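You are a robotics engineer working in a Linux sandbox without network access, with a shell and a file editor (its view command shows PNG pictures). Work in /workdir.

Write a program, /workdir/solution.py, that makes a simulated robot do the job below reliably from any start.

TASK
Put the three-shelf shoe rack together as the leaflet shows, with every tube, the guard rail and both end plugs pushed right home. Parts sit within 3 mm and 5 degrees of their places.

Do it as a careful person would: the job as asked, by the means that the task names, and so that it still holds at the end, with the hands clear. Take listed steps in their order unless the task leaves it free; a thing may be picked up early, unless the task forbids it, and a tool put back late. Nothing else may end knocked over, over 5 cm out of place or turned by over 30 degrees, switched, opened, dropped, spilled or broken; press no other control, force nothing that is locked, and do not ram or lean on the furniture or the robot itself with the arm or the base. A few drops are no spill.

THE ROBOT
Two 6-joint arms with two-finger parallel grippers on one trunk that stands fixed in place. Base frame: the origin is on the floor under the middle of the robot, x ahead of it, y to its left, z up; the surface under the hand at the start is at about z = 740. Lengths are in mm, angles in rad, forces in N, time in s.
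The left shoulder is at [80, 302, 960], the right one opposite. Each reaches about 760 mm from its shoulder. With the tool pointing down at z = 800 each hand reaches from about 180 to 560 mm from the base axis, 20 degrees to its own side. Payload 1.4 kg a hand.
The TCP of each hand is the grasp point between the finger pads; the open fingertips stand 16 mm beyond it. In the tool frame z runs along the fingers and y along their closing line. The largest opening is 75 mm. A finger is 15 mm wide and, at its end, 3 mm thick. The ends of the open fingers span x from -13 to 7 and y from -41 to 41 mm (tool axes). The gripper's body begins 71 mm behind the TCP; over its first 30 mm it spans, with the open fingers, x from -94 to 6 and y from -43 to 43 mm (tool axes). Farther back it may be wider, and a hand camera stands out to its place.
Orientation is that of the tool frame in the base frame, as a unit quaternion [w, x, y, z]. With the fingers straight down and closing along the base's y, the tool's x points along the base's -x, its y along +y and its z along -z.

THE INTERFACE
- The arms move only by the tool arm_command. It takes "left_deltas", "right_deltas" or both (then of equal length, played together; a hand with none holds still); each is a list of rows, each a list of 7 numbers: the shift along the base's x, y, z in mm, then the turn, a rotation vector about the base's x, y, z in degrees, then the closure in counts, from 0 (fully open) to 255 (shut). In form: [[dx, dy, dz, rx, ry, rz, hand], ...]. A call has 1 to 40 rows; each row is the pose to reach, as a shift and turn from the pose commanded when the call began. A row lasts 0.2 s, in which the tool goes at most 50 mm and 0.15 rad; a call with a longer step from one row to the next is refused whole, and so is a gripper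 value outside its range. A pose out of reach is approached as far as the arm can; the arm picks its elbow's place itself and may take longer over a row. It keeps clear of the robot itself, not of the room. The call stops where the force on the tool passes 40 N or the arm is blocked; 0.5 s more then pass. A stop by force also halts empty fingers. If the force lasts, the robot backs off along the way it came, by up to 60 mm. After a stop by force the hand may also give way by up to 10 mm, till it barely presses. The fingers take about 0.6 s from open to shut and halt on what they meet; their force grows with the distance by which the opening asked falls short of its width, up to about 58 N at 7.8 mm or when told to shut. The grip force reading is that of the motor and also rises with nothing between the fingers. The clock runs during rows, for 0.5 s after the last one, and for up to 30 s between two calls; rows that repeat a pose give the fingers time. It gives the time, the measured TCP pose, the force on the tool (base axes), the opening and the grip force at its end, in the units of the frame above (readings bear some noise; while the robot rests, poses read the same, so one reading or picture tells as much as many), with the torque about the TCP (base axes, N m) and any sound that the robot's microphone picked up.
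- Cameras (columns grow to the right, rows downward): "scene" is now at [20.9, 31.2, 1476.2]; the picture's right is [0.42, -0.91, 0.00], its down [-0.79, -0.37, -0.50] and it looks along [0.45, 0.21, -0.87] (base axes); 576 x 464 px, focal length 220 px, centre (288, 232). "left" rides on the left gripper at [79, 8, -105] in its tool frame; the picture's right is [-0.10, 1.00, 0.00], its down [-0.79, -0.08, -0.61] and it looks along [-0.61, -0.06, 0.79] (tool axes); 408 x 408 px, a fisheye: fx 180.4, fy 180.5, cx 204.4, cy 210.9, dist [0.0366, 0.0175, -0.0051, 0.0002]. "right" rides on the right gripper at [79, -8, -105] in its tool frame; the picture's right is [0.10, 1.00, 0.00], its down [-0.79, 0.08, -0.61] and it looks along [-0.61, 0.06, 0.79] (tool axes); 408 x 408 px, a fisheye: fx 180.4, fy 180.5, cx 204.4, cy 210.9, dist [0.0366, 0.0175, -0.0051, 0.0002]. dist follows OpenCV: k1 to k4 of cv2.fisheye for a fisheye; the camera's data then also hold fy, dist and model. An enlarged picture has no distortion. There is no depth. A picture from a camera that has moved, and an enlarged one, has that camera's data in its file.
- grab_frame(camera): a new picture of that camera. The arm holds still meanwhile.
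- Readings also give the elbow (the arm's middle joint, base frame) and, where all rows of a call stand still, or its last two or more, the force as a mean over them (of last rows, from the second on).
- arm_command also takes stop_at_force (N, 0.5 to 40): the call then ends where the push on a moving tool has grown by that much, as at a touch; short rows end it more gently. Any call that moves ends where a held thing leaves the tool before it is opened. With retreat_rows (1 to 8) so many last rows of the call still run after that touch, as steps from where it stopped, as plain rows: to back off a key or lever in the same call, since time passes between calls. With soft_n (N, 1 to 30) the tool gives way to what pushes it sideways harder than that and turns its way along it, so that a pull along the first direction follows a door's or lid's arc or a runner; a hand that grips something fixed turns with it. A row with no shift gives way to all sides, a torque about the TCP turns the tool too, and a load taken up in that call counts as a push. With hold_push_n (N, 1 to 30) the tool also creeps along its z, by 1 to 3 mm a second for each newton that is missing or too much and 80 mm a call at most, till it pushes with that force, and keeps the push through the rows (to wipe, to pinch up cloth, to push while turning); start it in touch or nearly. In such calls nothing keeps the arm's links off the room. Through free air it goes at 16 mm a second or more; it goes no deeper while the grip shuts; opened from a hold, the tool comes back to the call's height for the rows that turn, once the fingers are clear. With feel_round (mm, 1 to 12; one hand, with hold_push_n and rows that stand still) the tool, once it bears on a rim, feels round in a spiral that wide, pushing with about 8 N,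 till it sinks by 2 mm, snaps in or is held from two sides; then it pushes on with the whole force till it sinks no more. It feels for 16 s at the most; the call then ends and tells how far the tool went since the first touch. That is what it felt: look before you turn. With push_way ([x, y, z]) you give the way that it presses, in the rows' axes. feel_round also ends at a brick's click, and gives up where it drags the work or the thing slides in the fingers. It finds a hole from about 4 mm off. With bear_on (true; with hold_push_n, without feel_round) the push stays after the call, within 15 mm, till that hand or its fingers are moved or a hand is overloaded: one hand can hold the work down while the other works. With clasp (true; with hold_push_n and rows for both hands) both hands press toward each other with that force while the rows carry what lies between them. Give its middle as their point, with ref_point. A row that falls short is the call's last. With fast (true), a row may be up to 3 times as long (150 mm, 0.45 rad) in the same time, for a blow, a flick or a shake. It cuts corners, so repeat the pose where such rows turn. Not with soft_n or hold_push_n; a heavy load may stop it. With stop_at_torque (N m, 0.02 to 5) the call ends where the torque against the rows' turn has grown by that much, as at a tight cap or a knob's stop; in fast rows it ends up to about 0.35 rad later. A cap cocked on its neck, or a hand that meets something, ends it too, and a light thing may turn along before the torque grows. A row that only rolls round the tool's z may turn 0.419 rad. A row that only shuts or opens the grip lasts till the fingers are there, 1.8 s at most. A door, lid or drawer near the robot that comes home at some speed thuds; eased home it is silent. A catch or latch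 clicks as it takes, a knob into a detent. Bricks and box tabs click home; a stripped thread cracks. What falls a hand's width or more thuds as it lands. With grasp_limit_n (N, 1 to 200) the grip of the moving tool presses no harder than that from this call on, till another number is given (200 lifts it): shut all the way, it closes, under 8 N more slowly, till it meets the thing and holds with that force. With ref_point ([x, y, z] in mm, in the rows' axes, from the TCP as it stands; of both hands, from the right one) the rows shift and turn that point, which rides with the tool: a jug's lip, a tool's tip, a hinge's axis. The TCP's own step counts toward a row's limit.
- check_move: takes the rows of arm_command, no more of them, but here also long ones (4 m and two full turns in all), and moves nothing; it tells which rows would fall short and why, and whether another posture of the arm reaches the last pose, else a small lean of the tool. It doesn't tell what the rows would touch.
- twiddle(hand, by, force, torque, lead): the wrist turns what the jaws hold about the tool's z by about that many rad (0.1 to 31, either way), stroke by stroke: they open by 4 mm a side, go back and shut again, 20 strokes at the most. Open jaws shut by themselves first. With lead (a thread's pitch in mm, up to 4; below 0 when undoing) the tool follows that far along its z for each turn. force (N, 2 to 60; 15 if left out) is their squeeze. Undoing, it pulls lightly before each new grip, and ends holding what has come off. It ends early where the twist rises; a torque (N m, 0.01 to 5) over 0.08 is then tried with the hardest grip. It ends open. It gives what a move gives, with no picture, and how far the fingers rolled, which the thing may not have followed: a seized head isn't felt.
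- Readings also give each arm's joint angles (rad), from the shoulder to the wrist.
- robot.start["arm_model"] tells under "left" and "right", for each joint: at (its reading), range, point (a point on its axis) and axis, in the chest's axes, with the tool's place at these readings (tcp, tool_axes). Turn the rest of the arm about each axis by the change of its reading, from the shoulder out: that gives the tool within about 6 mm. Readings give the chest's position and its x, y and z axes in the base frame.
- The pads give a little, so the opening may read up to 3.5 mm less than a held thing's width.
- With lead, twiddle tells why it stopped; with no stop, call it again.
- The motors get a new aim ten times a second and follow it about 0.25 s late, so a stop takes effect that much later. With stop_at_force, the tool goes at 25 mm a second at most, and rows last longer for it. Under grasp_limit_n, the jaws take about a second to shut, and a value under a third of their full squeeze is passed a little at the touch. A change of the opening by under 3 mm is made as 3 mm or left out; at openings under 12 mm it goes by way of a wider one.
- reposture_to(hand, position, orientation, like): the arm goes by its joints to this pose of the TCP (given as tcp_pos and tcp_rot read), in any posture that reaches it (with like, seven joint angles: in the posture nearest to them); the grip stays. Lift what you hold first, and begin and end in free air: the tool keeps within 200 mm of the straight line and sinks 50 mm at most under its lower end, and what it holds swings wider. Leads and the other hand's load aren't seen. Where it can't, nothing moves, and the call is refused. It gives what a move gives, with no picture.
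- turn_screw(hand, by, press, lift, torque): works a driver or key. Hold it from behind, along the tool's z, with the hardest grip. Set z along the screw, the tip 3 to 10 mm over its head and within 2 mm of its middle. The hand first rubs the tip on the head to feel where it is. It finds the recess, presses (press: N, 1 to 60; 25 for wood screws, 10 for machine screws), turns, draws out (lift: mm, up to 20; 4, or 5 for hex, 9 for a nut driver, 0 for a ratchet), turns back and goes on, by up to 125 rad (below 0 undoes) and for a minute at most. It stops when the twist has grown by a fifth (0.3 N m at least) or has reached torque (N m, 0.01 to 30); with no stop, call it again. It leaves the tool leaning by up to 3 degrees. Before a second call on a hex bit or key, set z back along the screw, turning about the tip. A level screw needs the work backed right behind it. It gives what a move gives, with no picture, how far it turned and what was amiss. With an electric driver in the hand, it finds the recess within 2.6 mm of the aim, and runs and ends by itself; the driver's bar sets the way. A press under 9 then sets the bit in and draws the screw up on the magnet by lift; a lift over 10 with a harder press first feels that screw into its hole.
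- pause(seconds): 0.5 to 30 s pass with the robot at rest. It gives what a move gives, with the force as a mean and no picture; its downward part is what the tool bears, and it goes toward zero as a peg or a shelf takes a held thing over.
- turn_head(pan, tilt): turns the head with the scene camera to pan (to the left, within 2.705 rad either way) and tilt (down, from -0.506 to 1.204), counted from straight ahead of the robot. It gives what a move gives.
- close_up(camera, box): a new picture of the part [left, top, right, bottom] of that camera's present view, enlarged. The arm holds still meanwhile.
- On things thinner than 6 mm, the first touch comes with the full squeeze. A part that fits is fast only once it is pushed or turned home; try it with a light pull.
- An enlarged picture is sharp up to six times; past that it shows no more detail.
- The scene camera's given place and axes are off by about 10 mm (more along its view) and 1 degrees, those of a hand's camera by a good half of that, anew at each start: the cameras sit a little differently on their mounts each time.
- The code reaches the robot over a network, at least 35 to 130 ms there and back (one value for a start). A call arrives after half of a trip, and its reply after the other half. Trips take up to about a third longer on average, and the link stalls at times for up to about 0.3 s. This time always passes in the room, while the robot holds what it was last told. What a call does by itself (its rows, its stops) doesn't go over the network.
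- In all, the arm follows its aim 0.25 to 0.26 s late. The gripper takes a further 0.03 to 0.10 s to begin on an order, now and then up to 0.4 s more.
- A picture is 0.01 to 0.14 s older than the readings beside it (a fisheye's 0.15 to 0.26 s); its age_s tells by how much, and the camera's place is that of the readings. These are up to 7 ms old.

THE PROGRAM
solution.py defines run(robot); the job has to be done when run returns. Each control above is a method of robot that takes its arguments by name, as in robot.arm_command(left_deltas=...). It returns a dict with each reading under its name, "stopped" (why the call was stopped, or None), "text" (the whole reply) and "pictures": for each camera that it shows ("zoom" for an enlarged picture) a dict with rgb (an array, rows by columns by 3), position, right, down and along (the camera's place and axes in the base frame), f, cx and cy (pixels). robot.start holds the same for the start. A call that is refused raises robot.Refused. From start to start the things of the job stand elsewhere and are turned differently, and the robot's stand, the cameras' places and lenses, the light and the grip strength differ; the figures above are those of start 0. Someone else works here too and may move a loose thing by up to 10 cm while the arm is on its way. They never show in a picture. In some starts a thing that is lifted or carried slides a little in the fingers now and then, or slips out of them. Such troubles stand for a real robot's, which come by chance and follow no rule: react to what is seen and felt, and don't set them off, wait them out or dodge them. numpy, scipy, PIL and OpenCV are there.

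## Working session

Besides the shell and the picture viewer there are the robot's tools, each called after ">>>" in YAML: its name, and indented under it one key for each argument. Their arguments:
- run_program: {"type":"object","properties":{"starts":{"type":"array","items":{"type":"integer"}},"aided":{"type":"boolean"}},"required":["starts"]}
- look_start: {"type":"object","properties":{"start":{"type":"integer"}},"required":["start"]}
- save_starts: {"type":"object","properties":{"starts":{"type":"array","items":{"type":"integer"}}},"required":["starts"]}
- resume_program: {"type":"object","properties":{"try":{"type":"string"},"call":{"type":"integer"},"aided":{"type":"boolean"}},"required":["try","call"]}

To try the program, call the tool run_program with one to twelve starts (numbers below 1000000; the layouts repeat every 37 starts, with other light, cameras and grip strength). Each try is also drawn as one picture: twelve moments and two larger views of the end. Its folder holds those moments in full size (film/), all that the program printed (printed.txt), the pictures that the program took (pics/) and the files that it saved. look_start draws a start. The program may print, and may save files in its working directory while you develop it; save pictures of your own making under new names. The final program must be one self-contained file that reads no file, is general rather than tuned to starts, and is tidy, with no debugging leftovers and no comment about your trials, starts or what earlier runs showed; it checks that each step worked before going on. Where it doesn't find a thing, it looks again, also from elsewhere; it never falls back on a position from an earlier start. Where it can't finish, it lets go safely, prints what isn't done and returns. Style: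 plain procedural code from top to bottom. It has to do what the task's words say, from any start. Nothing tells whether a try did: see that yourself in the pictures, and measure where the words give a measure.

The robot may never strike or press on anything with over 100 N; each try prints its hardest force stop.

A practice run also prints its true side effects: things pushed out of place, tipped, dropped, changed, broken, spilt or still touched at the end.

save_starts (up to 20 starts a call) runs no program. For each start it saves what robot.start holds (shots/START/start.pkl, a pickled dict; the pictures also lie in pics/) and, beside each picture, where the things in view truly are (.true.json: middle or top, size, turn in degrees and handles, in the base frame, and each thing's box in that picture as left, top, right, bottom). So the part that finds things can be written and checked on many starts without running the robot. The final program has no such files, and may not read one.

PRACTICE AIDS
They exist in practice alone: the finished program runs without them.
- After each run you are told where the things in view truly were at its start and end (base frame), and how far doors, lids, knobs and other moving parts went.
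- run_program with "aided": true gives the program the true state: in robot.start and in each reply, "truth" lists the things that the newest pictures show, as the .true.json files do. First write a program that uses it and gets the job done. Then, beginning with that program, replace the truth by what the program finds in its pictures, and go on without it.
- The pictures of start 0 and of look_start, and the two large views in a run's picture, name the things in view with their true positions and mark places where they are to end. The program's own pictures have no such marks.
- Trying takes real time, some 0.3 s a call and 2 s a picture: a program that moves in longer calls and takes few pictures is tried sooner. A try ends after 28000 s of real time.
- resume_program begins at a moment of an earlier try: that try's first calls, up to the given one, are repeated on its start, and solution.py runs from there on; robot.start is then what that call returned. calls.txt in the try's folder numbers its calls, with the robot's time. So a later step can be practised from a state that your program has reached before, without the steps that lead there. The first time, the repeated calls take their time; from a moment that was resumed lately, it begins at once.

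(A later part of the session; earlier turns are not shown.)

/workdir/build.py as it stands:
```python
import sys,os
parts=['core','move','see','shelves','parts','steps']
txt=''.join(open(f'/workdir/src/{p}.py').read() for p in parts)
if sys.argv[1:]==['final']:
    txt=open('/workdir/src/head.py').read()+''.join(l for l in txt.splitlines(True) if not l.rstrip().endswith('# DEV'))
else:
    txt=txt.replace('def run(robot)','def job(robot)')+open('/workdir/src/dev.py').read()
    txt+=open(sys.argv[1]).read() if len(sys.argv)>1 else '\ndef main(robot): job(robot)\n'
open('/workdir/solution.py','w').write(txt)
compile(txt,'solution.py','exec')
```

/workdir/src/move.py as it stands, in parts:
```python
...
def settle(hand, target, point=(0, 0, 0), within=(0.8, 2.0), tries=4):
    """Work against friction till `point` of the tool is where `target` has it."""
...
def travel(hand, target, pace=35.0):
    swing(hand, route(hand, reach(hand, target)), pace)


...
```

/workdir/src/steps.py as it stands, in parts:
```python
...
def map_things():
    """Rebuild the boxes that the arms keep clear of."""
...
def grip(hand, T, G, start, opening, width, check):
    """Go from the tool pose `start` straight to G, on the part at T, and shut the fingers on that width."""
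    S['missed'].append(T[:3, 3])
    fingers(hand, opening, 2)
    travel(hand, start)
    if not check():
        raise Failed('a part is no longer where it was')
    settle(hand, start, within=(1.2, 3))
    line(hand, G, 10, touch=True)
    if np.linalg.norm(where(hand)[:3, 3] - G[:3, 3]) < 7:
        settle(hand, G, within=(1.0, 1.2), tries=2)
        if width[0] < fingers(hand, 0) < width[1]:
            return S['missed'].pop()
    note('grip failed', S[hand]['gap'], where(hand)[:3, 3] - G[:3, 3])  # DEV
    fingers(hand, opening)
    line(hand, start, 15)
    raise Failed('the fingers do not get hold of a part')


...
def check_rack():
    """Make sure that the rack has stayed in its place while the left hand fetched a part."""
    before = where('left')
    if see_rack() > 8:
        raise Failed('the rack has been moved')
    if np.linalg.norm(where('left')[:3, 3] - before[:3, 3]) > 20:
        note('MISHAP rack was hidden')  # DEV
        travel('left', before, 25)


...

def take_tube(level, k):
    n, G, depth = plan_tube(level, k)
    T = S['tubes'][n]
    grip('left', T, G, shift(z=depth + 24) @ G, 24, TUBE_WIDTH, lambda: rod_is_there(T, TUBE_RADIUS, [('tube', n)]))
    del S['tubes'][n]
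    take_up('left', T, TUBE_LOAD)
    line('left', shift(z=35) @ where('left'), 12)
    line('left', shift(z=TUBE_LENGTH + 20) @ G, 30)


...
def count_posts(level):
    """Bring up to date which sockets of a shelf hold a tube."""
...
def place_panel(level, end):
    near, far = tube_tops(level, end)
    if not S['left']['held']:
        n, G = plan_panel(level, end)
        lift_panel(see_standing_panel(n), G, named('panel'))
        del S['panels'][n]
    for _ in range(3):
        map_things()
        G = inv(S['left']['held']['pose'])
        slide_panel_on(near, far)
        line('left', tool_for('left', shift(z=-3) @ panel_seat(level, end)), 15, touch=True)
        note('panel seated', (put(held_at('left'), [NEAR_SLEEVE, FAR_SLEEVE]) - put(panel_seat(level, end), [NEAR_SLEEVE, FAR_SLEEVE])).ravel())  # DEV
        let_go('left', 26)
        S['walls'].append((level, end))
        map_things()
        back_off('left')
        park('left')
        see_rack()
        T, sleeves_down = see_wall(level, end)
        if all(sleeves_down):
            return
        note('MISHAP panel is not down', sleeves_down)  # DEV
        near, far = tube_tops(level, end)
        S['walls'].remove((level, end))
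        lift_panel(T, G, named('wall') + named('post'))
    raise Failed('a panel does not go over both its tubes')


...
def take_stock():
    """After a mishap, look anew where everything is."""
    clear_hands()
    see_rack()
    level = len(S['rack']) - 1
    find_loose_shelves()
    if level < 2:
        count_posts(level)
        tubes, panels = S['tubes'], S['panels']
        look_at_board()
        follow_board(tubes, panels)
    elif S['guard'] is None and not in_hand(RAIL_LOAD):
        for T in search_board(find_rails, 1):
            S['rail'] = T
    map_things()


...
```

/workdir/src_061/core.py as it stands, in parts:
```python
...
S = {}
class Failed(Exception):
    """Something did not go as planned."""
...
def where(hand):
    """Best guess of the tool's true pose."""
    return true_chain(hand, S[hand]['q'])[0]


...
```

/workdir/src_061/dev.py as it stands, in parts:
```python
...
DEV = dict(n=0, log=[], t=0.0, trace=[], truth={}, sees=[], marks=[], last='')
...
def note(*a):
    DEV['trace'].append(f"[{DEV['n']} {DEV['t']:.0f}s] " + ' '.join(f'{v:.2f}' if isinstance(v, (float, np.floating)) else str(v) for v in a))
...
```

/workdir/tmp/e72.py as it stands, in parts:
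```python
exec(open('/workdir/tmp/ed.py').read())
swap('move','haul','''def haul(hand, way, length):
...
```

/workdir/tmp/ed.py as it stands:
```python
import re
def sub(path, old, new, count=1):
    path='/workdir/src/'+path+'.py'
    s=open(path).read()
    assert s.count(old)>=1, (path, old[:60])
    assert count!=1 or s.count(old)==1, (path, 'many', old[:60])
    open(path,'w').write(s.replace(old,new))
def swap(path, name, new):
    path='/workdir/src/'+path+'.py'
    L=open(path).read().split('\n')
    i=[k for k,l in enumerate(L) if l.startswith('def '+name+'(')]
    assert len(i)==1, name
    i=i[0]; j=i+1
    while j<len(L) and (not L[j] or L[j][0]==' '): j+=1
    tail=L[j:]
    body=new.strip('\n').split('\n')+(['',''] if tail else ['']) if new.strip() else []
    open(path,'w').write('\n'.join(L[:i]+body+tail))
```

```bash
cd /workdir && awk -F'[][ ]' '$2>=315 && $2<=456' runs/062_start267/trace.txt | cut -c1-200; sed -n 325,348p src/steps.py
```

```text
[317 497s] see_shelf 104 [395.37 751.94 834.84  -0.23   0.3   -0.34]
[317 497s] held shelf [ 1.47 -1.27 -3.14 -0.19  0.34 -0.37]
[317 497s] FALSIFY after take_shelf
[318 497s] see_shelf 0 [534.88 278.23 778.    -0.    -0.   -90.22]
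[320 503s] search 0.90 [513. 307.] -90.00
[321 503s] see_shelf 103 [514.92 308.19 778.    -0.    -0.   -90.22]
[321 503s] MISHAP the rack has been moved
[322 503s] see_shelf 90 [514.97 308.24 778.    -0.     0.   -90.22]
[323 503s] search 0.93 [405. -65.] 0.00
[323 503s] search 0.90 [513. 307.] -90.00
[324 503s] see_shelf 125 [404.13 -65.82 778.     0.     0.    -0.01]
[325 503s] post scene mouth 1.00 s0|scene sides 1.2 s2 turn [0.06 0.07 0.  ] moved [0.56 0.77 0.  ] sd [0.3 0.3 0. ]
[326 503s] post scene mouth 0.56 s- NO|scene sides 0.7 s- NO turn [0. 0. 0.] moved [0. 0. 0.] sd [2. 2. 0.]
[327 503s] post scene mouth 0.96 s0|scene sides 1.4 s1 turn [0.06 0.01 0.  ] moved [-0.54 -0.71 -0.  ] sd [0.4 0.2 0. ]
[328 503s] post scene mouth 1.00 s0|scene sides 1.3 s6 turn [-0.22 -0.02 -0.  ] moved [ 0.55 -0.29  0.  ] sd [0.4 0.2 0. ]
[332 503s] tubes [1.25 1.25 1.23 1.2  1.03 1.02 0.88]
[336 503s] panels [2.2  1.96 0.05]
[338 516s] see_shelf 96 [514.22 309.23 992.71   0.19   0.32 -89.72]
[338 516s] held shelf [-0.94  0.03 -0.04 -0.2   0.34  0.15]
[338 516s] shelf misses [-2.58 -2.59  1.07  1.07  0.    1.98  0.01  1.99 25.09 24.76 22.66 22.33]
[340 519s] see_shelf 96 [514.94 308.54 967.81   0.15   0.06 -90.21]
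[340 519s] held shelf [-0.22 -0.15 -0.57 -0.03  0.03 -0.05]
[340 519s] shelf misses [-0.05 -0.05 -0.01 -0.01  0.29  0.32  0.3   0.32 -0.8  -0.58 -1.79 -1.57]
[343 525s] see_shelf 96 [515.69 307.49 945.03  -0.21   0.05 -90.29]
[343 525s] held shelf [ 0.33 -0.2   1.93 -0.09 -0.23  0.01]
[343 525s] shelf down [ 1.01  1.01  0.43  0.43 -0.59 -0.9  -0.58 -0.9  -0.03 -0.69  0.74  0.09]
[347 536s] see_shelf 97 [515.12 307.64 945.17  -0.18   0.07 -90.25]
[347 536s] shelf sits [ 0.26  0.26  0.04  0.04 -0.54 -0.65 -0.54 -0.65  0.22 -0.4   0.74  0.11]
[347 536s] CHECK middle_shelf at call 347 real 925
[347 536s] plan tube 1 3 (32, 30, 0) 0.57
[350 546s] there left sides 2.2 s1|left end 2.9 s0 turn [-0.76  0.93 -0.  ] moved [ 0.8   0.27 -0.06] sd [0.8 1.2 0.3]
[356 560s] see_shelf 52 [515.38 307.72 945.    -0.     0.   -90.26]
[358 560s] tube sight 0.80 [-0.8  -0.61  0.  ]|left sides 1.8 s5|left end 3.4 s1|scene sides 2.1 s3|scene end 3.0 s0 turn [-0.05  0.49  0.01] moved [-1.86 -1.44 -1.63] sd [1.1 0.8 1.2]
[361 567s] insert [ 0.39  0.33 -1.08] [  1.27  -0.22 -11.39]
[363 571s]   deeper [ -0.19  -0.07 -19.45]
[366 576s] plan tube 1 2 (32, 50, 0) 1.00
[369 581s] there left sides 1.9 s1|left end 4.3 s0 turn [-0.49  0.49 -0.  ] moved [-0.11 -0.15 -0.35] sd [1.  0.9 0.6]
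[375 593s] see_shelf 51 [514.46 307.94 945.    -0.     0.   -90.45]
[377 593s] tube sight 0.84 [ 0.1  -0.15  0.  ]|left sides 1.9 s0|left end 3.6 s0|scene sides 1.8 s2|scene end 3.0 s0 turn [ 1.03  1.42 -0.02] moved [-3.18  1.14 -0.43] sd [0.8 0.3 1. ]
[381 602s] insert [ 0.61 -0.07  1.68] [  0.78  -0.09 -13.45]
[383 606s]   deeper [ -0.05  -0.53 -19.37]
[386 611s] plan tube 1 1 (32, 25, 0) 0.84
[389 617s] there left sides 1.9 s8|left end 3.3 s0 turn [-0.38  0.06 -0.  ] moved [0.61 0.27 0.04] sd [0.9 1.2 0.3]
[395 630s] see_shelf 98 [514.48 308.25 945.    -0.    -0.   -90.37]
[397 630s] tube sight 0.86 [-1.12  0.6   0.  ]|left sides 2.0 s3|left end 2.3 s1|scene sides 1.8 s6|scene end 2.0 s0 turn [0.45 0.52 0.02] moved [-2.   -2.05 -1.38] sd [0.9 0.6 0.7]
[403 642s] insert [-0.92  1.15  0.02] [  0.19   1.81 -11.27]
[405 646s]   deeper [ -0.34   2.   -19.86]
[408 650s] plan tube 1 0 (32, 50, 0) 0.96
[411 658s] there left sides 2.2 s1|left end 3.9 s0 turn [-0.21  0.41 -0.  ] moved [ 0.28  0.87 -0.4 ] sd [1.1 0.8 0.6]
[418 674s] see_shelf 96 [514.6  308.84 945.    -0.     0.   -90.19]
[420 674s] tube sight 0.85 [ 0.68 -1.41  0.  ]|left sides 1.5 s0|left end 3.0 s0|scene sides 1.6 s0|scene end 2.5 s0 turn [0.73 0.88 0.05] moved [-4.18 -0.73 -0.61] sd [0.8 0.2 0.8]
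[423 681s] insert [-0.71  0.09 -0.62] [ -0.14  -0.67 -13.18]
[425 685s]   deeper [ -0.    -0.73 -18.9 ]
[430 695s] see_shelf 96 [514.85 308.88 945.    -0.    -0.   -90.31]
[431 695s] post scene mouth 1.00 s0|scene sides 1.5 s5 turn [-0.01 -0.02 -0.  ] moved [-0.83 -0.07 -0.  ] sd [0.3 0.4 0. ]
[432 695s] post scene mouth 1.00 s1|scene sides 1.8 s1 turn [-0.03 -0.02 -0.  ] moved [-0.92 -1.06 -0.  ] sd [0.5 0.4 0. ]
[433 695s] post scene mouth 1.00 s1|scene sides 1.5 s0 turn [0.05 0.01 0.  ] moved [ 1.16 -0.71  0.  ] sd [0.4 0.2 0. ]
[434 695s] post scene mouth 1.00 s0|scene sides 2.1 s0 turn [-0.02 -0.   -0.  ] moved [-0.55  0.09 -0.  ] sd [0.5 0.2 0. ]
[434 695s] MISHAP a tube does not stand in its socket
[435 695s] see_shelf 96 [514.85 308.89 945.    -0.    -0.   -90.31]
[436 695s] search 0.93 [405. -65.] 0.00
[436 695s] search 0.46 [513. 307.] -90.00
[437 695s] see_shelf 125 [404.14 -65.81 778.     0.     0.    -0.  ]
[438 695s] post scene mouth 1.00 s0|scene sides 1.5 s4 turn [-0. -0. -0.] moved [-0.7  -0.08 -0.  ] sd [0.3 0.4 0. ]
[439 695s] post scene mouth 1.00 s0|scene sides 1.8 s2 turn [-0.06 -0.05 -0.  ] moved [-0.63 -0.71 -0.  ] sd [0.5 0.4 0. ]
[440 695s] post scene mouth 1.00 s0|scene sides 1.5 s2 turn [-0.09 -0.02 -0.  ] moved [ 0.95 -0.56  0.  ] sd [0.4 0.2 0. ]
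[441 695s] post scene mouth 1.00 s0|scene sides 2.0 s0 turn [-0.02 -0.   -0.  ] moved [-0.55  0.08 -0.  ] sd [0.5 0.2 0. ]
[445 695s] tubes [1.04 0.99 0.89]
[449 695s] panels [2.3  2.25 0.36]
[450 695s] see_shelf 96 [514.85 308.89 945.    -0.    -0.   -90.31]
[451 695s] post scene mouth 1.00 s0|scene sides 1.5 s4 turn [-0.   -0.01 -0.  ] moved [-0.73 -0.09 -0.  ] sd [0.4 0.4 0. ]
[452 695s] post scene mouth 1.00 s1|scene sides 1.8 s1 turn [-0.03 -0.02 -0.  ] moved [-0.89 -1.02 -0.  ] sd [0.5 0.4 0. ]
[453 695s] post scene mouth 1.00 s1|scene sides 1.4 s0 turn [0.04 0.01 0.  ] moved [ 1.17 -0.71  0.  ] sd [0.4 0.2 0. ]
[454 695s] post scene mouth 1.00 s0|scene sides 2.1 s0 turn [-0. -0. -0.] moved [-0.55  0.06 -0.  ] sd [0.5 0.2 0. ]
[454 695s] MISHAP a tube does not stand in its socket
[455 695s] see_shelf 96 [514.85 308.89 945.    -0.    -0.   -90.31]
[456 695s] search 0.93 [405. -65.] 0.00
[456 695s] search 0.46 [513. 307.] -90.00
# ---------------------------------------------------------------- the base shelf

SHELF_BALLS = np.insert(grid(-201, 201, -103, 103, 33.5, -19).reshape(-1, 3), 3, 19, axis=1)
SHELF_LOAD = 1.6, np.array([0, 0, -15.0]), SHELF_BALLS
BAR_WIDTH = (10.0, 16.0)


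def bar_grip(end, side, along, pitch):
    """Tool pose on an end bar, in the shelf's frame."""
    return tool([end * HALF_LENGTH, side * along, -7], 90 * side, pitch)


def find_shelf_near(old):
    """Pose of a level shelf that was last seen at `old`."""
    new = see_shelf_on(old, old[2, 3])
    if new is None:
        park('left')
        for guess in search_print(whole_view('scene'), old[2, 3], old)[:1]:
            new = see_shelf_on(guess, old[2, 3], rough=True)
    if new is None:
        raise Failed('a shelf is not to be seen')
    return levelled(new)
```

```bash
cd /workdir && cat src/move.py
```

```text
# ---------------------------------------------------------------- moving
# The joints are soft, so every row leads the wanted posture by what friction
# and the held weight will take away again.

FRICTION = np.array([2.0, 0.0, 2.5, 2.5, 4.0, 4.0]) / 1000


def call(name, **arguments):
    try:
        reply = getattr(S['robot'], name)(**arguments)
    except S['robot'].Refused as refusal:
        raise Failed(f'{name} was refused: {refusal}')
    record(name, arguments, reply)  # DEV
    if 'left_tcp_pos' in reply:
        for hand in ('left', 'right'):
            read_arm(hand, reply)
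    return reply


def play(hand, poses, **options):
    """Send the arm through poses, given as it reads them. Says whether it got through."""
    arm = S[hand]
    for first in range(0, len(poses), 40):
        part = poses[first:first + 40]
        steps = [gap_between(arm['command'], T) for T in part]
        rows = [[*map(float, s[:3]), *map(float, np.degrees(s[3:])), arm['closure']] for s in steps]
        reply = call('arm_command', **{hand + '_deltas': rows}, **options)
        short = reply['stopped'] or 'out of reach' in reply['text']
        arm['command'] = chain(hand, arm['q'])[0] if short else part[-1]
        if arm['held'] and (arm['gap'] < 4 or 'left the tool' in str(reply['stopped'])):
            arm['held'] = None
            raise Failed(f'a part slipped out of the {hand} hand')
        if short:
            return False
    return True


def give(hand, q, force, point):
    """How far the joints yield to the reaction of a force (N) that acts at a point of the tool."""
    T, axes, points = chain(hand, q)
    return jacobian(T @ shift(*point), axes, points)[:3].T @ force / 1000 / STIFFNESS


def drag(hand, q):
    """Each joint's lag from friction, and its sag under what the hand holds."""
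    held = S[hand]['held']
    friction = FRICTION + [0, 0.65e-3 * abs(own_weight(*chain(hand, q))[1]) + 1e-4, 0, 0, 0, 0]
    return friction, give(hand, q, held['weight'] * UP, held['centre']) if held else 0 * q


def follow(hand, path, touch=False, rest=2):
    """Take the joints along a list of postures. With `touch`, the way may end against something."""
    arm, last = S[hand], S[hand]['q']
    friction, sag = drag(hand, last)
    lead = posture(hand, arm['command'])[0] - last - sag
    way = np.clip(lead / friction, -1, 1)
    strain = lead - way * friction
    rows = []
    for k, q in enumerate(path):
        friction, sag = drag(hand, q)
        way, last = np.clip(way + (q - last) / 0.0006, -1, 1), q
        rows.append(q + friction * way + sag + strain * max(0, 1 - (k + 1) / min(len(path), 4)))
    through = play(hand, [chain(hand, q)[0] for q in rows + rows[-1:] * rest])
    if through and not touch:
        arm['command'] = chain(hand, arm['q'] + rows[-1] - last)[0]
    miss = gap_between(chain(hand, last)[0], chain(hand, arm['q'])[0])  # DEV
    DEV['log'][-1]['miss'] = miss  # DEV
    if np.linalg.norm(miss[:3]) > 4 and not touch: note('  missed by', hand, miss[:3], np.degrees(miss[3:]))  # DEV
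    return through


def paced(hand, path, pace, easing=3):
    """Postures along path(0..1), eased at both ends, with the tool going at most `pace` mm a row."""
    s = np.linspace(0, 1, 25)
    poses = [chain(hand, path(v))[0] for v in s]
    steps = np.array([gap_between(A, B) for A, B in zip(poses, poses[1:])])
    cost = np.maximum(np.linalg.norm(steps[:, :3], axis=1), 320 * np.linalg.norm(steps[:, 3:], axis=1)) / pace
    done = np.r_[0, np.cumsum(cost + 1e-9)]
    count = int(np.ceil(done[-1]))
    share = np.cumsum(np.convolve(np.ones(count), np.ones(min(count, easing))))
    return [path(v) for v in np.interp(share / share[-1] * done[-1], done, s)]


def line(hand, target, pace=25.0, touch=False):
    """Straight move of the true tool to `target`."""
    first, last = chain(hand, S[hand]['q'])[0], chain(hand, reach(hand, target))[0]
    follow(hand, paced(hand, lambda s: posture(hand, blend(first, last, s))[0], pace), touch)


def swing(hand, postures, pace=35.0):
    """Move by the joints through some postures."""
    corners = [S[hand]['q'], *postures]
    path = sum((paced(hand, lambda s: a + s * (b - a), pace, 5) for a, b in zip(corners, corners[1:])), [])
    if not follow(hand, path, rest=4) and np.abs(S[hand]['q'] - corners[-1]).max() > 0.06:
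        raise Failed(f'the {hand} arm was stopped on its way')


def settle(hand, target, point=(0, 0, 0), within=(0.8, 2.0), tries=4):
    """Work against friction till `point` of the tool is where `target` has it."""
    for _ in range(tries):
        now = where(hand)
        error = put(target, point) - put(now, point)
        upright = np.linalg.norm(gap_between(now, target)[3:]) < 0.012
        if np.linalg.norm(error[:2]) < within[0] and abs(error[2]) < within[1] and upright:
            break
        aim = shift(*(0.85 * error)) @ now if upright else blend(now, target, 0.9)
        line(hand, aim, min(12, 0.5 + np.linalg.norm(error) / 2))
    DEV['e'] = put(target, point) - put(where(hand), point)  # DEV


def press(hand, force, point=(0, 0, 0), hold=3):
    """One push with so many newtons from where the tool stands, eased off again within the call."""
    q = S[hand]['q']
    first, rest = posture(hand, S[hand]['command'])[0], q + drag(hand, q)[1]
    last = rest + give(hand, q, force, point)
    grow = paced(hand, lambda s: first + s * (last - first), 25.0)
    fall = paced(hand, lambda s: last + s * (rest - last), 30.0)
    play(hand, [chain(hand, p)[0] for p in grow + grow[-1:] * hold + fall + fall[-1:] * 2])


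def haul(hand, way, length):
    """Drag what the hand grips along `way`, leading the soft arm on by small steps. Says how far it came."""
    start, q = where(hand), S[hand]['q']
    softness = way @ jacobian(*chain(hand, q))[:3] @ give(hand, q, way, (0, 0, 0))
    done, aim = 0.0, 2 * softness

    def lead_to(last):
        first = posture(hand, S[hand]['command'])[0]
        path = paced(hand, lambda s: first + s * (last - first), 8.0)
        play(hand, [chain(hand, p)[0] for p in path + path[-1:] * 2])

    while done < length - 5 and aim - done < 20 * softness:
        aim += 5
        q = reach(hand, shift(*done * way) @ start)
        lead_to(q + give(hand, q, (aim - done) / softness * way + 2 * UP, (0, 0, 0)))
        done = (where(hand) - start)[:3, 3] @ way
        state(f'  haul {(aim - done) / softness:.1f} {done:.1f}', hand)  # DEV
    lead_to(S[hand]['q'])
    state(f'  eased', hand)  # DEV
    return (where(hand) - start)[:3, 3] @ way


def bear_down(hand, by):
    """Push straight down, as hard as would take the free tool `by` mm lower. The push stays."""
    q = S[hand]['q']
    step = give(hand, q, -UP, (0, 0, 0))
    step *= -by / (jacobian(*chain(hand, q))[2] @ step)
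    follow(hand, paced(hand, lambda s: q + s * step, 6), touch=True)


def fingers(hand, opening, rows=3):
    S[hand]['closure'] = int(round(255 * (1 - opening / FULL_OPEN)))
    play(hand, [S[hand]['command']] * rows)
    return S[hand]['gap']


# ---------------------------------------------------------------- keeping clear
# Things are boxes in S['boxes']; the arm, and what it holds, is a set of balls.

FINGER_BALLS = np.array([[-3, 1, 8, 8], [-7, 2, -10, 10], [-14, 4, -30, 14], [-14, 12, -55, 18], [-50, 12, -58, 18]])
BODY_BALLS = np.array([[-22, 16, -92, 30], [-22, -16, -92, 30], [-66, 16, -92, 30], [-66, -16, -92, 30],
                       [-44, 0, -140, 38], [-44, 0, -190, 45]])
WRIST = np.array([-44, 0, -166.0])
CAMERA_BALLS = np.array([[84, 8, -112, 18], [58, 8, -126, 10], [35, 8, -135, 10], [12, 8, -143, 10]])
PLATE_EDGE = 165.0
OWN_BODY = dict(plate=(inv(shift(0, 0, 430)), np.array([PLATE_EDGE, 465, 430])),
                left=(inv(shift(55, 300, 900)), np.array([67, 55, 108])),
                right=(inv(shift(55, -300, 900)), np.array([67, 55, 108])))
NOTHING = np.zeros((1, 3)), np.zeros(1)
FIRST_FOREARM_BALL, FIRST_BODY_BALL = 4, 11
FIRST_FINGER_BALL = FIRST_BODY_BALL + len(BODY_BALLS) + len(CAMERA_BALLS)
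FIRST_LOAD_BALL = FIRST_FINGER_BALL + 2 * len(FINGER_BALLS)


def box(name, T, half):
    S['boxes'][name] = inv(T), np.array(half, float)


def block(name, low, high):
    box(name, shift(*np.add(low, high) / 2), np.subtract(high, low) / 2)


def balls(hand, q, gap, held):
    T, _, points, _ = true_chain(hand, q)
    finger = FINGER_BALLS + [0, gap / 2, 0, 0]
    own = np.vstack([BODY_BALLS, CAMERA_BALLS * [1, 1 if hand == 'left' else -1, 1, 1], finger, finger * [1, -1, 1, 1]]
                    + ([held['balls']] if held else []))
    motor = points[4] + 22 * unit(points[4] - put(T, WRIST))
    upper, fore = np.linspace(points[1], points[2], 4, endpoint=False), np.linspace(points[2], points[3], 6)
    links = np.vstack([upper, fore, motor])
    return np.vstack([links, put(T, own[:, :3])]), np.r_[np.full(len(links), 44.0), own[:, 3]]


def distances(points, boxes=None):
    """Distance of every point (columns) from every box (rows); negative inside."""
    frames, halves = map(np.array, zip(*(boxes or S['boxes']).values()))
    out = np.abs(points @ frames[:, :3, :3].transpose(0, 2, 1) + frames[:, None, :3, 3]) - halves[:, None]
    return np.linalg.norm(np.maximum(out, 0), axis=2) + np.minimum(out.max(2), 0)


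def present_balls(hand):
    arm = S[hand]
    if arm.get('balls for') is not arm['q']:
        arm['balls for'], arm['balls'] = arm['q'], balls(hand, arm['q'], arm['gap'], arm['held'])
    return arm['balls']


def clearance(hand, q, gap, held=None, skip=(), other=None):
    """Least distance of the arm from things and from the robot. Fingers and load may touch those in `skip`."""
    centres, radii = balls(hand, q, gap, held)
    places, sizes = other or present_balls(OTHER[hand])
    apart = np.vstack([distances(centres), (cdist(places, centres) - sizes[:, None]).min(0)]) - radii
    apart[[name in skip for name in (*S['boxes'], 'other arm')], FIRST_FINGER_BALL:] = np.inf
    S['nearest'] = (*S['boxes'], 'other arm')[apart.min(1).argmin()], apart.min(0).argmin()  # DEV
    as_read = centres + put(chain(hand, q)[0], BODY_BALLS[0, :3]) - centres[FIRST_BODY_BALL]
    trunk = (distances(as_read, OWN_BODY) - radii)[:, FIRST_FOREARM_BALL:]
    carried = cdist(centres[:FIRST_BODY_BALL], centres[FIRST_LOAD_BALL:]) - radii[FIRST_LOAD_BALL:] - radii[0]
    if 3 * trunk.min() - 9 < apart.min(): S['nearest'] = 'own', trunk.min(0).argmin() + 4  # DEV
    return min(apart.min(), 3 * trunk.min() - 9, carried.min(initial=np.inf))


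def detours(hand, q):
    """Postures above this one, and nearer to the arm's foot or farther from it."""
    T = chain(hand, q)[0]
    inward = unit((S[hand]['point'][0] - T[:3, 3]) * [1, 1, 0])
    found = [posture(hand, shift(*(up * UP + back * inward)) @ T)
             for up in (0, 40, 90, 160, 240, 320) for back in (0, 70, 150, 240, -90)]
    return [p for p, margin in found[1:] if margin > 0.02]


def strays(hand, start, goal, count):
    """Postures scattered round the straight way between two others."""
    chance, found = S['chance'], []
    for _ in range(8 * count):
        q = start + chance.uniform(-0.1, 1.1) * (goal - start) + chance.normal(size=6) * chance.uniform(0.05, 0.35)
        again, margin = posture(hand, chain(hand, q)[0])
        if len(found) < count and margin > 0.02 and np.abs(again - q).max() < 0.05:
            found.append(q)
    return found


def route(hand, goal, room=22.0):
    """Short way to a posture that keeps `room` clear, or as nearly so as can be found."""
    arm = S[hand]
    ends = [arm['q'], goal]

    def free(q):
        return clearance(hand, q, arm['gap'], arm['held'])

    at_ends = [free(q) for q in ends]

    def shortfall(q):
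        return min(room, *[c - 1 + 0.12 * np.linalg.norm((q - end) * 400) for c, end in zip(at_ends, ends)]) - free(q)

    def leg_shortfall(a, b, steps):
        worst = 1.0
        for s in sorted(np.linspace(0, 1, steps)[1:-1], key=lambda s: (2.5 * s + 0.25) % 0.5):
            worst = max(worst, shortfall(a + s * (b - a)))
            if worst > room - 6:
                return np.inf
        return worst - 1

    nodes, checked = list(ends), {}
    for more in (lambda: [], lambda: detours(hand, ends[0]) + detours(hand, goal),
                 lambda: sum((detours(hand, q) for q in np.linspace(*ends, 5)[1:-1]), []),
                 *[lambda: strays(hand, *ends, 120)] * 4):
        nodes += [q for q in more() if shortfall(q) < 4]
        lengths = cdist(*[np.array(nodes) * [500, 500, 400, 200, 200, 100]] * 2)
        cost = lengths + 60
        for (a, b), worst in checked.items():
            cost[a, b] = cost[b, a] = cost[a, b] + 60 * worst
        for _ in range(900):
            total, before = dijkstra(cost, indices=1, return_predecessors=True)
            way = [0]
            while np.isfinite(total[0]) and way[-1] != 1:
                way.append(before[way[-1]])
            legs = [tuple(sorted(leg)) for leg in zip(way, way[1:])]
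            unknown = [leg for leg in sorted(legs) if leg not in checked]
            if not unknown:
                break
            a, b = unknown[0]
            checked[a, b] = leg_shortfall(nodes[a], nodes[b], int(lengths[a, b] / 22) + 3)
            cost[a, b] = cost[b, a] = cost[a, b] + 60 * checked[a, b]
        if legs and not unknown and (len(nodes) > 90 or sum(checked[leg] for leg in legs) < 2):
            break
    if not legs or unknown:
        raise Failed(f'the {hand} arm finds no free way')
    if len(legs) > 3 or sum(checked[leg] for leg in legs) > 2: note('  tight route', [round(checked[leg]) for leg in legs], len(nodes), len(checked), round(total[0]), np.array(at_ends))  # DEV
    return [nodes[k] for k in way[1:]]


def travel(hand, target, pace=35.0):
    swing(hand, route(hand, reach(hand, target)), pace)


def ease(hand, poses, gap, held=None, skip=(), least=-9.0, other=None):
    """1 if the poses lie well within reach and clear of things, 0 if one is at a limit or touches."""
    worst = 1.0
    for T in poses:
        q, margin = joints_for(hand, T, 2)
        worst = min(worst, margin / 0.12)
        if worst > least:
            worst = min(worst, clearance(hand, q, gap, held, skip, other) / 18)
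        if worst <= least:
            break
    return worst


def easiest(options, rate, least=-9.0):
    """The option with the best rate(option, least) less its cost, and that worth. Options are (cost, option)."""
    best = None
    for cost, option in sorted(options, key=lambda o: o[0]):
        if 1 - cost <= least:
            break
        worth = rate(option, least + cost) - cost
        if worth > least:
            best, least = option, worth
    return best, least


def load(pose, weight, centre, balls, rests=()):
    """What the hand holds: the part's pose in the tool frame, its weight, its balls, and poses to leave it at."""
    return dict(pose=pose, weight=weight, centre=put(pose, centre), balls=np.c_[put(pose, balls[:, :3]), balls[:, 3]],
                own=(weight, centre, balls), rests=rests)


def take_up(hand, T, part, rests=None):
    """Note that the hand now holds the part that stood at T."""
    S[hand]['held'] = load(inv(where(hand)) @ T, *part, rests or [T])
    map_things()


def held_at(hand):
    return where(hand) @ S[hand]['held']['pose']


def seen_held(hand, T):
    """Note where the held part was seen."""
    held = S[hand]['held']
    S[hand]['held'] = load(inv(where(hand)) @ T, *held['own'], held['rests'])


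def tool_for(hand, T):
    """Tool pose that puts the held part at T."""
    return T @ inv(S[hand]['held']['pose'])


def in_sight(hand, G, point, skip=()):
    """1 if the hand's camera has a good view of a point with the tool at G, 0 if it barely shows."""
    C = G @ S[hand]['mount'] @ nudge(S[hand]['x'][MOUNT])
    aside = np.degrees(np.arccos(unit(put(inv(C), point))[2]))
    apart = distances(np.linspace(C[:3, 3], point, 30)[2:-4])[[name not in skip for name in S['boxes']]]
    return min(1, (62 - aside) / 5, (apart.min() - 3) / 8)


def draw_away(hand, way, pace):
    """Straight along `way`, by as much of it as the arm can reach."""
    ways = [s * way for s in np.linspace(0, 1, 11)[1:] if joints_for(hand, shift(*s * way) @ where(hand))[1] > 0.02]
    if ways:
        line(hand, shift(*ways[-1]) @ where(hand), pace)


def rise(hand, by, pace):
    draw_away(hand, by * UP, pace)


def back_off(hand, by=45.0, pace=15.0):
    draw_away(hand, -by * where(hand)[:3, 2], pace)
```

```bash
cd /workdir && cat src/shelves.py; cat src/head.py
```

```text
# ---------------------------------------------------------------- the shelves
# A shelf's frame lies in the plane of its socket rims, with x along its length.

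RIM_Z = 778.0
HALF_LENGTH, HALF_WIDTH = 211.4, 114.1
SOCKETS = np.array([[a * HALF_LENGTH, b * HALF_WIDTH, 0.0] for a in (-1, 1) for b in (-1, 1)])
PRINT_FACE = shift(z=-5.1)
PRINT_HALF = (180.0, 95.0)


def table_map(picture, z, spacing):
    """The table as seen from above at height z; rows run along y, columns along x."""
    points = grid(60, 1000, -450, 1050, spacing, z)
    return sample(picture, put(eye('scene'), points))[0], points


def vivid(colours):
    """Which colours are the blue, the red or the yellow of the print."""
    r, g, b = np.moveaxis(colours + 5, -1, 0)
    return ((b > 1.45 * r) | (r > 1.9 * g) | (g > 2.2 * b)) & (colours.max(-1) > 50)


def clear_shelf_guess(picture):
    """Rough pose of the shelf whose blue print shows best as a whole."""
    colours, points = table_map(picture, RIM_Z - 5, 3.0)
    printed = cv2.morphologyEx(vivid(colours).astype(np.uint8), cv2.MORPH_CLOSE, np.ones((9, 9), np.uint8))
    guesses = []
    for outline in cv2.findContours(printed, cv2.RETR_EXTERNAL, cv2.CHAIN_APPROX_SIMPLE)[0]:
        (i, j), sides, angle = cv2.minAreaRect(outline)
        yaw = np.radians(angle + 90 * (sides[1] > sides[0]))
        miss = np.abs(3.0 * np.sort(sides) - [206, 370]).sum()
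        middle = points[0, 0, :2] + 3.0 * np.array([i, j])
        guesses.append((miss, flat(*middle, RIM_Z, (yaw + np.pi / 2) % np.pi - np.pi / 2)))
    return [T for miss, T in sorted(guesses, key=lambda guess: guess[0]) if miss < 70]


def shelf_by_sockets(T):
    """Exact pose of a shelf from its four socket rims, and the pictures used."""
    C, found, pictures = eye('scene'), [], []
    for end in (SOCKETS[:2], SOCKETS[2:]):
        picture = close_view('scene', put(T, np.r_[end, end * [-0.1, 1, 1]]), 25)
        pictures.append(picture)
        for socket in end:
            centre, score = find_ring(picture, C @ T, socket, 24)
            if score < 0.68:
                return None, pictures
            found.append((picture, socket, pixels(picture, put(C @ T, centre))))
    x, _, left = fit(lambda x: np.concatenate([pixels(p, put(C @ T @ nudge(x), socket)) - seen
                                               for p, socket, seen in found]), spread(30, 3), 0.3)
    return (T @ nudge(x) if np.abs(left).max() < 1.0 else None), pictures


def search_print(picture, z, near=None, reach=160.0):
    """Rough poses of flat shelves at rim height z, best first, from a scene picture."""
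    spacing = 4.0
    colours, points = table_map(picture, z - 5, spacing / 2)
    image = detail(cv2.resize(colours, None, fx=0.5, fy=0.5, interpolation=cv2.INTER_AREA), 8)
    copy = S['print']
    small = cv2.GaussianBlur(copy['rgb'], (0, 0), 3)
    found = []
    for yaw in np.radians(np.arange(0, 360, 5)):
        if near is not None and np.cos(yaw - yaw_of(near)) < 0.6:
            continue
        local = put(inv(flat(0, 0, 0, yaw)), grid(-204, 204, -204, 204, spacing))[..., :2]
        mask = (np.abs(local) < copy['half'] - 4).all(2).astype(np.float32)
        u = ((local + copy['half']) / copy['spacing']).astype(np.float32)
        turned = cv2.remap(small, u[..., 0], u[..., 1], cv2.INTER_LINEAR, borderMode=cv2.BORDER_REFLECT)
        model = detail(turned, 8) * mask[..., None]
        energy = cv2.matchTemplate((image ** 2).sum(2), mask, cv2.TM_CCORR).clip(0)
        size = (model ** 2).sum()
        score = cv2.matchTemplate(image, model, cv2.TM_CCORR) / np.sqrt(size * (energy + 0.1 * size))
        for _ in range(3):
            j, i = np.unravel_index(score.argmax(), score.shape)
            centre = points[0, 0, :2] + 205 + spacing * np.array([i, j])
            if near is None or np.linalg.norm(centre - near[:2, 3]) < reach:
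                found.append((score[j, i], flat(*centre, z, yaw)))
            score[max(j - 40, 0):j + 40, max(i - 40, 0):i + 40] = -1
    best = []
    for score, T in sorted(found, key=lambda f: -f[0]):
        if score > 0.3 and all(np.linalg.norm(T[:2, 3] - B[:2, 3]) > 200 for B in best):
            note('search', round(score, 2), T[:2, 3], np.degrees(yaw_of(T)))  # DEV
            best.append(T)
    return best


def see_shelf(T, prior, rough=False):
    """Pose of a shelf near T from the scene camera, or None."""
    picture = close_view('scene', face_points(T @ PRINT_FACE, S['print']), 20 if rough else 5)
    if picture is None:
        return None
    face, count = track_print([picture], T @ PRINT_FACE, S['print'], prior, rough)
    note('see_shelf', count, twist(face @ inv(PRINT_FACE)) * [1, 1, 1, 57.3, 57.3, 57.3])  # DEV
    return face @ inv(PRINT_FACE) if count >= 14 else None


def levelled(T):
    return flat(*T[:2, 3], T[2, 3], yaw_of(T))


def shelf_guesses(picture):
    """Rough poses of shelves: first of those whose print stands out, then of others with a print like theirs."""
    clear = clear_shelf_guess(picture)
    yield from clear
    if clear:
        S['print'] = learn_print([dict(picture, eye='scene')], clear[0] @ PRINT_FACE, *PRINT_HALF)
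        yield from search_print(picture, RIM_Z)[:3]


def survey_shelves():
    """Learn the print from a shelf in clear view, find all three, and level the table frame on them."""
    picture = whole_view('scene')
    for guess in shelf_guesses(picture):
        first, pictures = shelf_by_sockets(guess)
        if first is not None:
            break
    else:
        return None
    S['print'] = learn_print(pictures, first @ PRINT_FACE, *PRINT_HALF)
    shelves = [see_shelf(T, spread(25, 3), True) for T in search_print(picture, first[2, 3])[:3]]
    if len(shelves) < 3 or any(T is None for T in shelves):
        return None
    corners = np.vstack([put(T, SOCKETS * 0.7) for T in shelves])
    normal = np.linalg.svd(corners - corners.mean(0))[2][2]
    level = about(S['scene'][:3, 3], np.cross(normal * np.sign(normal[2]), UP))
    level = shift(z=RIM_Z - put(level, corners)[:, 2].mean()) @ level
    S['scene'] = level @ S['scene']
    note('level', put(level, corners)[:, 2] - RIM_Z)  # DEV
    shelves = [see_shelf_on(levelled(level @ T), RIM_Z) for T in shelves]
    return None if any(T is None for T in shelves) else sorted(shelves, key=lambda T: T[1, 3])


def see_shelf_on(T, z, rough=False):
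    """Pose of a shelf that is known to lie level with its rims at height z."""
    return see_shelf(flat(*T[:2, 3], z, yaw_of(T)), spread([20, 20, 0.01], [0.001, 0.001, 4]), rough)

"""Put a three-shelf shoe rack together in the order of its leaflet.

The scene camera finds the parts, and each arm learns from its own camera where
its hand truly is. The left hand builds the rack on the middle shelf; the right
one passes it what lies beyond its reach. Every part is measured in the fingers
before it is fitted, and looked at again once the hand is clear.
"""
```

```bash
cd /workdir && cat > tmp/e73.py <<'EOF'
exec(open('/workdir/tmp/ed.py').read())
sub('move', '''def ease(hand, poses,''', '''def come_back(hand, target):
    """Return to a pose if the hand has had to leave it."""
    if np.linalg.norm(where(hand)[:3, 3] - target[:3, 3]) > 30:
        note('MISHAP hand had to leave')  # DEV
        travel(hand, target, 25)


def ease(hand, poses,''')
sub('steps', '''        raise Failed('a part is no longer where it was')
    settle(hand, start, within=(1.2, 3))''', '''        raise Failed('a part is no longer where it was')
    come_back(hand, start)
    settle(hand, start, within=(1.2, 3))''')
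sub('steps', '''    if np.linalg.norm(where('left')[:3, 3] - before[:3, 3]) > 20:
        note('MISHAP rack was hidden')  # DEV
        travel('left', before, 25)
''', '''    come_back('left', before)
''')
sub('steps', '''        take_tube(level, k)
    place, _''', '''        take_tube(level, k)
        check_rack()
    place, _''')
sub('steps', '''        del S['panels'][n]
    for _ in range(3):
        map_things()
''', '''        del S['panels'][n]
        check_rack()
    for _ in range(3):
        map_things()
''')
sub('steps', '''    if level < 2:
        count_posts(level)
        tubes''', '''    if level < 2:
        if len(S['posts']) < 4 * level + 4:
            count_posts(level)
        tubes''')
EOF
python3 tmp/e73.py && python3 build.py && grep -n "def job" -A25 src/dev.py | head -60
```

```text
(no output)
```

```bash
cd /workdir && cat build.py src/dev.py; tail -5 solution.py
```

```text
import sys,os
parts=['core','move','see','shelves','parts','steps']
txt=''.join(open(f'/workdir/src/{p}.py').read() for p in parts)
if sys.argv[1:]==['final']:
    txt=open('/workdir/src/head.py').read()+''.join(l for l in txt.splitlines(True) if not l.rstrip().endswith('# DEV'))
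else:
    txt=txt.replace('def run(robot)','def job(robot)')+open('/workdir/src/dev.py').read()
    txt+=open(sys.argv[1]).read() if len(sys.argv)>1 else '\ndef main(robot): job(robot)\n'
open('/workdir/solution.py','w').write(txt)
compile(txt,'solution.py','exec')

# ---------------------------------------------------------------- DEV
import pickle, time, traceback, copy as _copy
np.set_printoptions(precision=2, suppress=True, linewidth=200)
DEV = dict(n=0, log=[], t=0.0, trace=[], truth={}, sees=[], marks=[], last='')
PLAIN = ('t', '_tcp_pos', '_tcp_rot', '_contact_force', '_torque', '_finger_gap', '_grip_force', '_joint angles', '_elbow', 'chest position', 'chest axes', 'head pan, tilt', 'truth')
def note(*a):
    DEV['trace'].append(f"[{DEV['n']} {DEV['t']:.0f}s] " + ' '.join(f'{v:.2f}' if isinstance(v, (float, np.floating)) else str(v) for v in a))
def record(name, arguments, reply):
    DEV['n'] += 1; DEV['t'] = reply.get('t', DEV['t']); DEV['reply'] = reply
    e = dict(n=DEV['n'], name=name, args={k: v for k, v in arguments.items() if 'deltas' not in k})
    if reply.get('pictures'):
        p = list(reply['pictures'].values())[0]
        e['pic'] = {k: v for k, v in p.items() if k != 'rgb'}; e['pic']['eye'] = arguments.get('camera')
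        try: e['C'] = eye(arguments['camera']); e['tool'] = {h: where(h) for h in ('left', 'right')}
        except Exception: pass
    if reply.get('truth'):
        e['truth'] = reply['truth']; DEV['truth'] = reply['truth']
    if 'left_tcp_pos' in reply:
        e['rows'] = {k: v[-1] for k, v in arguments.items() if 'deltas' in k}; e['cmd0'] = {h: S[h]['command'] for h in ('left', 'right') if h in S}
        e['r'] = {k: v for k, v in reply.items() if k not in ('pictures', 'text', 'truth')}
        ex = [l for l in reply['text'].split('\n') if l.split(':')[0].replace('left', '').replace('right', '') not in PLAIN and 'joints allow' not in l and 'mean force' not in l and 'stops so far' not in l]
        if ex or reply['stopped']: note('  !', name, reply['stopped'], ex)
    DEV['log'].append(e)
def state(tag, h='left'):
    r = DEV['reply']
    note(tag, h, where(h)[:3, 3], 'lag', chain(h, S[h]['q'])[0][:3, 3] - S[h]['command'][:3, 3], 'F', np.array(r.get(h + '_mean force', S[h]['force'])), 'T', r.get(h + '_torque'), 'gap', S[h]['gap'], 'pitch', np.degrees(np.arcsin(-where(h)[2, 2])))
def truth(name, near=None):
    T = DEV['truth']; T = T['things'] if isinstance(T, dict) else T
    T = [t for t in T if name in t['name']]
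    if near is not None: T = sorted(T, key=lambda t: np.linalg.norm(np.subtract(t['centre'][:len(near)], near)))[:1]
    return T
def tr(name, near):
    for t in truth(name, near): note('   TRUE', t['name'], t['centre'], 'yaw', t['yaw'], 'tilt', t['tilt'], t['foot_top_z'])
def dump(tag='state'):
    pickle.dump(({k: v for k, v in S.items() if k != 'robot'}, DEV['n']), open(tag + '.pkl', 'wb'))
def restore(robot, path):
    s, n = pickle.load(open(path, 'rb')); S.update(s); S['robot'] = robot; DEV['n'] = n; S.setdefault('chance', np.random.default_rng(0))
    for h in ('left', 'right'): S[h]['lengths'] = arm_lengths(S[h])
    if 'pictures' not in robot.start or 'arm_model' not in robot.start or len(robot.start['pictures']) < 3:
        robot.start['pictures'] = S['lenses']
def finish():
    open('trace.txt', 'w').write('\n'.join(DEV['trace']) + '\n'); pickle.dump(DEV['log'], open('log.pkl', 'wb'))
    try: dump('end')
    except Exception: pass
def run(robot):
    DEV['truth'] = robot.start.get('truth') or {}
    try: main(robot)
    except Exception:
        note(traceback.format_exc()); print(traceback.format_exc()[-600:])
    finally: finish()
def true_frame():
    """table-from-true, from the three shelves"""
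    A = np.array([T[:2, 3] for T in S['rack'] + S['loose']]); B = np.array([truth('shelf', a)[0]['centre'][:2] for a in A])
    a, b = (A - A.mean(0)) @ [1, 1j], (B - B.mean(0)) @ [1, 1j]
    R = turn([0, 0, np.angle((a * b.conj()).sum())])
    S['true'] = rigid(R, np.r_[A.mean(0), 0] - R @ np.r_[B.mean(0), 0])
    note('true frame', twist(S['true']), put(S['true'], np.c_[B, B[:, 0] * 0])[:, :2] - A)
def true_at(name, near):
    near = put(inv(S['true']), np.r_[near, 0][:3])[:len(near)]
    t = (truth(name, near) + [dict(name='none', centre=[0, 0, 0], yaw=0, tilt=0, foot_top_z=0)])[0]
    return put(S['true'], t['centre']), t
def trt(name, near):
    p, t = true_at(name, near); note('   TRUE', t['name'], p, 'yaw', t['yaw'] + np.degrees(yaw_of(S['true'])), 'tilt', t['tilt'], t['foot_top_z'])
def knobs():
    return eval(open('/workdir/tmp/knobs.txt').read())
def told(tag, belief, T, *points):
    points = points or [np.zeros(3)]
    note(tag, '|'.join(DEV['sees']), 'turn', np.degrees(twist(inv(T) @ belief['T'])[3:]), *[f"moved {put(belief['T'], p) - put(T, p)} sd {np.sqrt(np.diag(point_doubt(belief, p))).round(1)}" for p in points])
    DEV['sees'] = []
    if DEV['log']: DEV['log'][-1].setdefault('told', []).append((tag, belief['T'], T))
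def held_truth(name, centre):
    if DEV['truth'] and 'true' in S:
        T = held_at('left'); p, t = true_at(name, put(T, centre))
        note('   TRUE held', name, p - put(T, centre), 'tilt', t['tilt'], 'believed', np.degrees(np.arccos(min(1, T[2, 2]))))
def check(tag):
    if DEV['truth'] and tag == 'ready': true_frame()
    dump(tag); note('CHECK', tag, 'at call', DEV['n'], 'real', round(time.time() - DEV['t0']))
def go_on(robot, path, first):
    restore(robot, path)
    steps = [('base_shelf', bring_base_near), ('lower_tubes', place_tubes, 0), ('lower_panels', place_panels, 0), ('middle_shelf', place_shelf, 1),
             ('upper_tubes', place_tubes, 1), ('upper_panels', place_panels, 1), ('top_shelf', place_shelf, 2), ('guard_rail', place_rail), ('end_plugs', place_plugs)]
    for s in steps[first] if isinstance(first, slice) else steps[first:]:
        carry_out(*s[1:]); check(s[0])
DEV['t0'] = time.time()
    for s in steps[first] if isinstance(first, slice) else steps[first:]:
        carry_out(*s[1:]); check(s[0])
DEV['t0'] = time.time()

def main(robot): job(robot)
```

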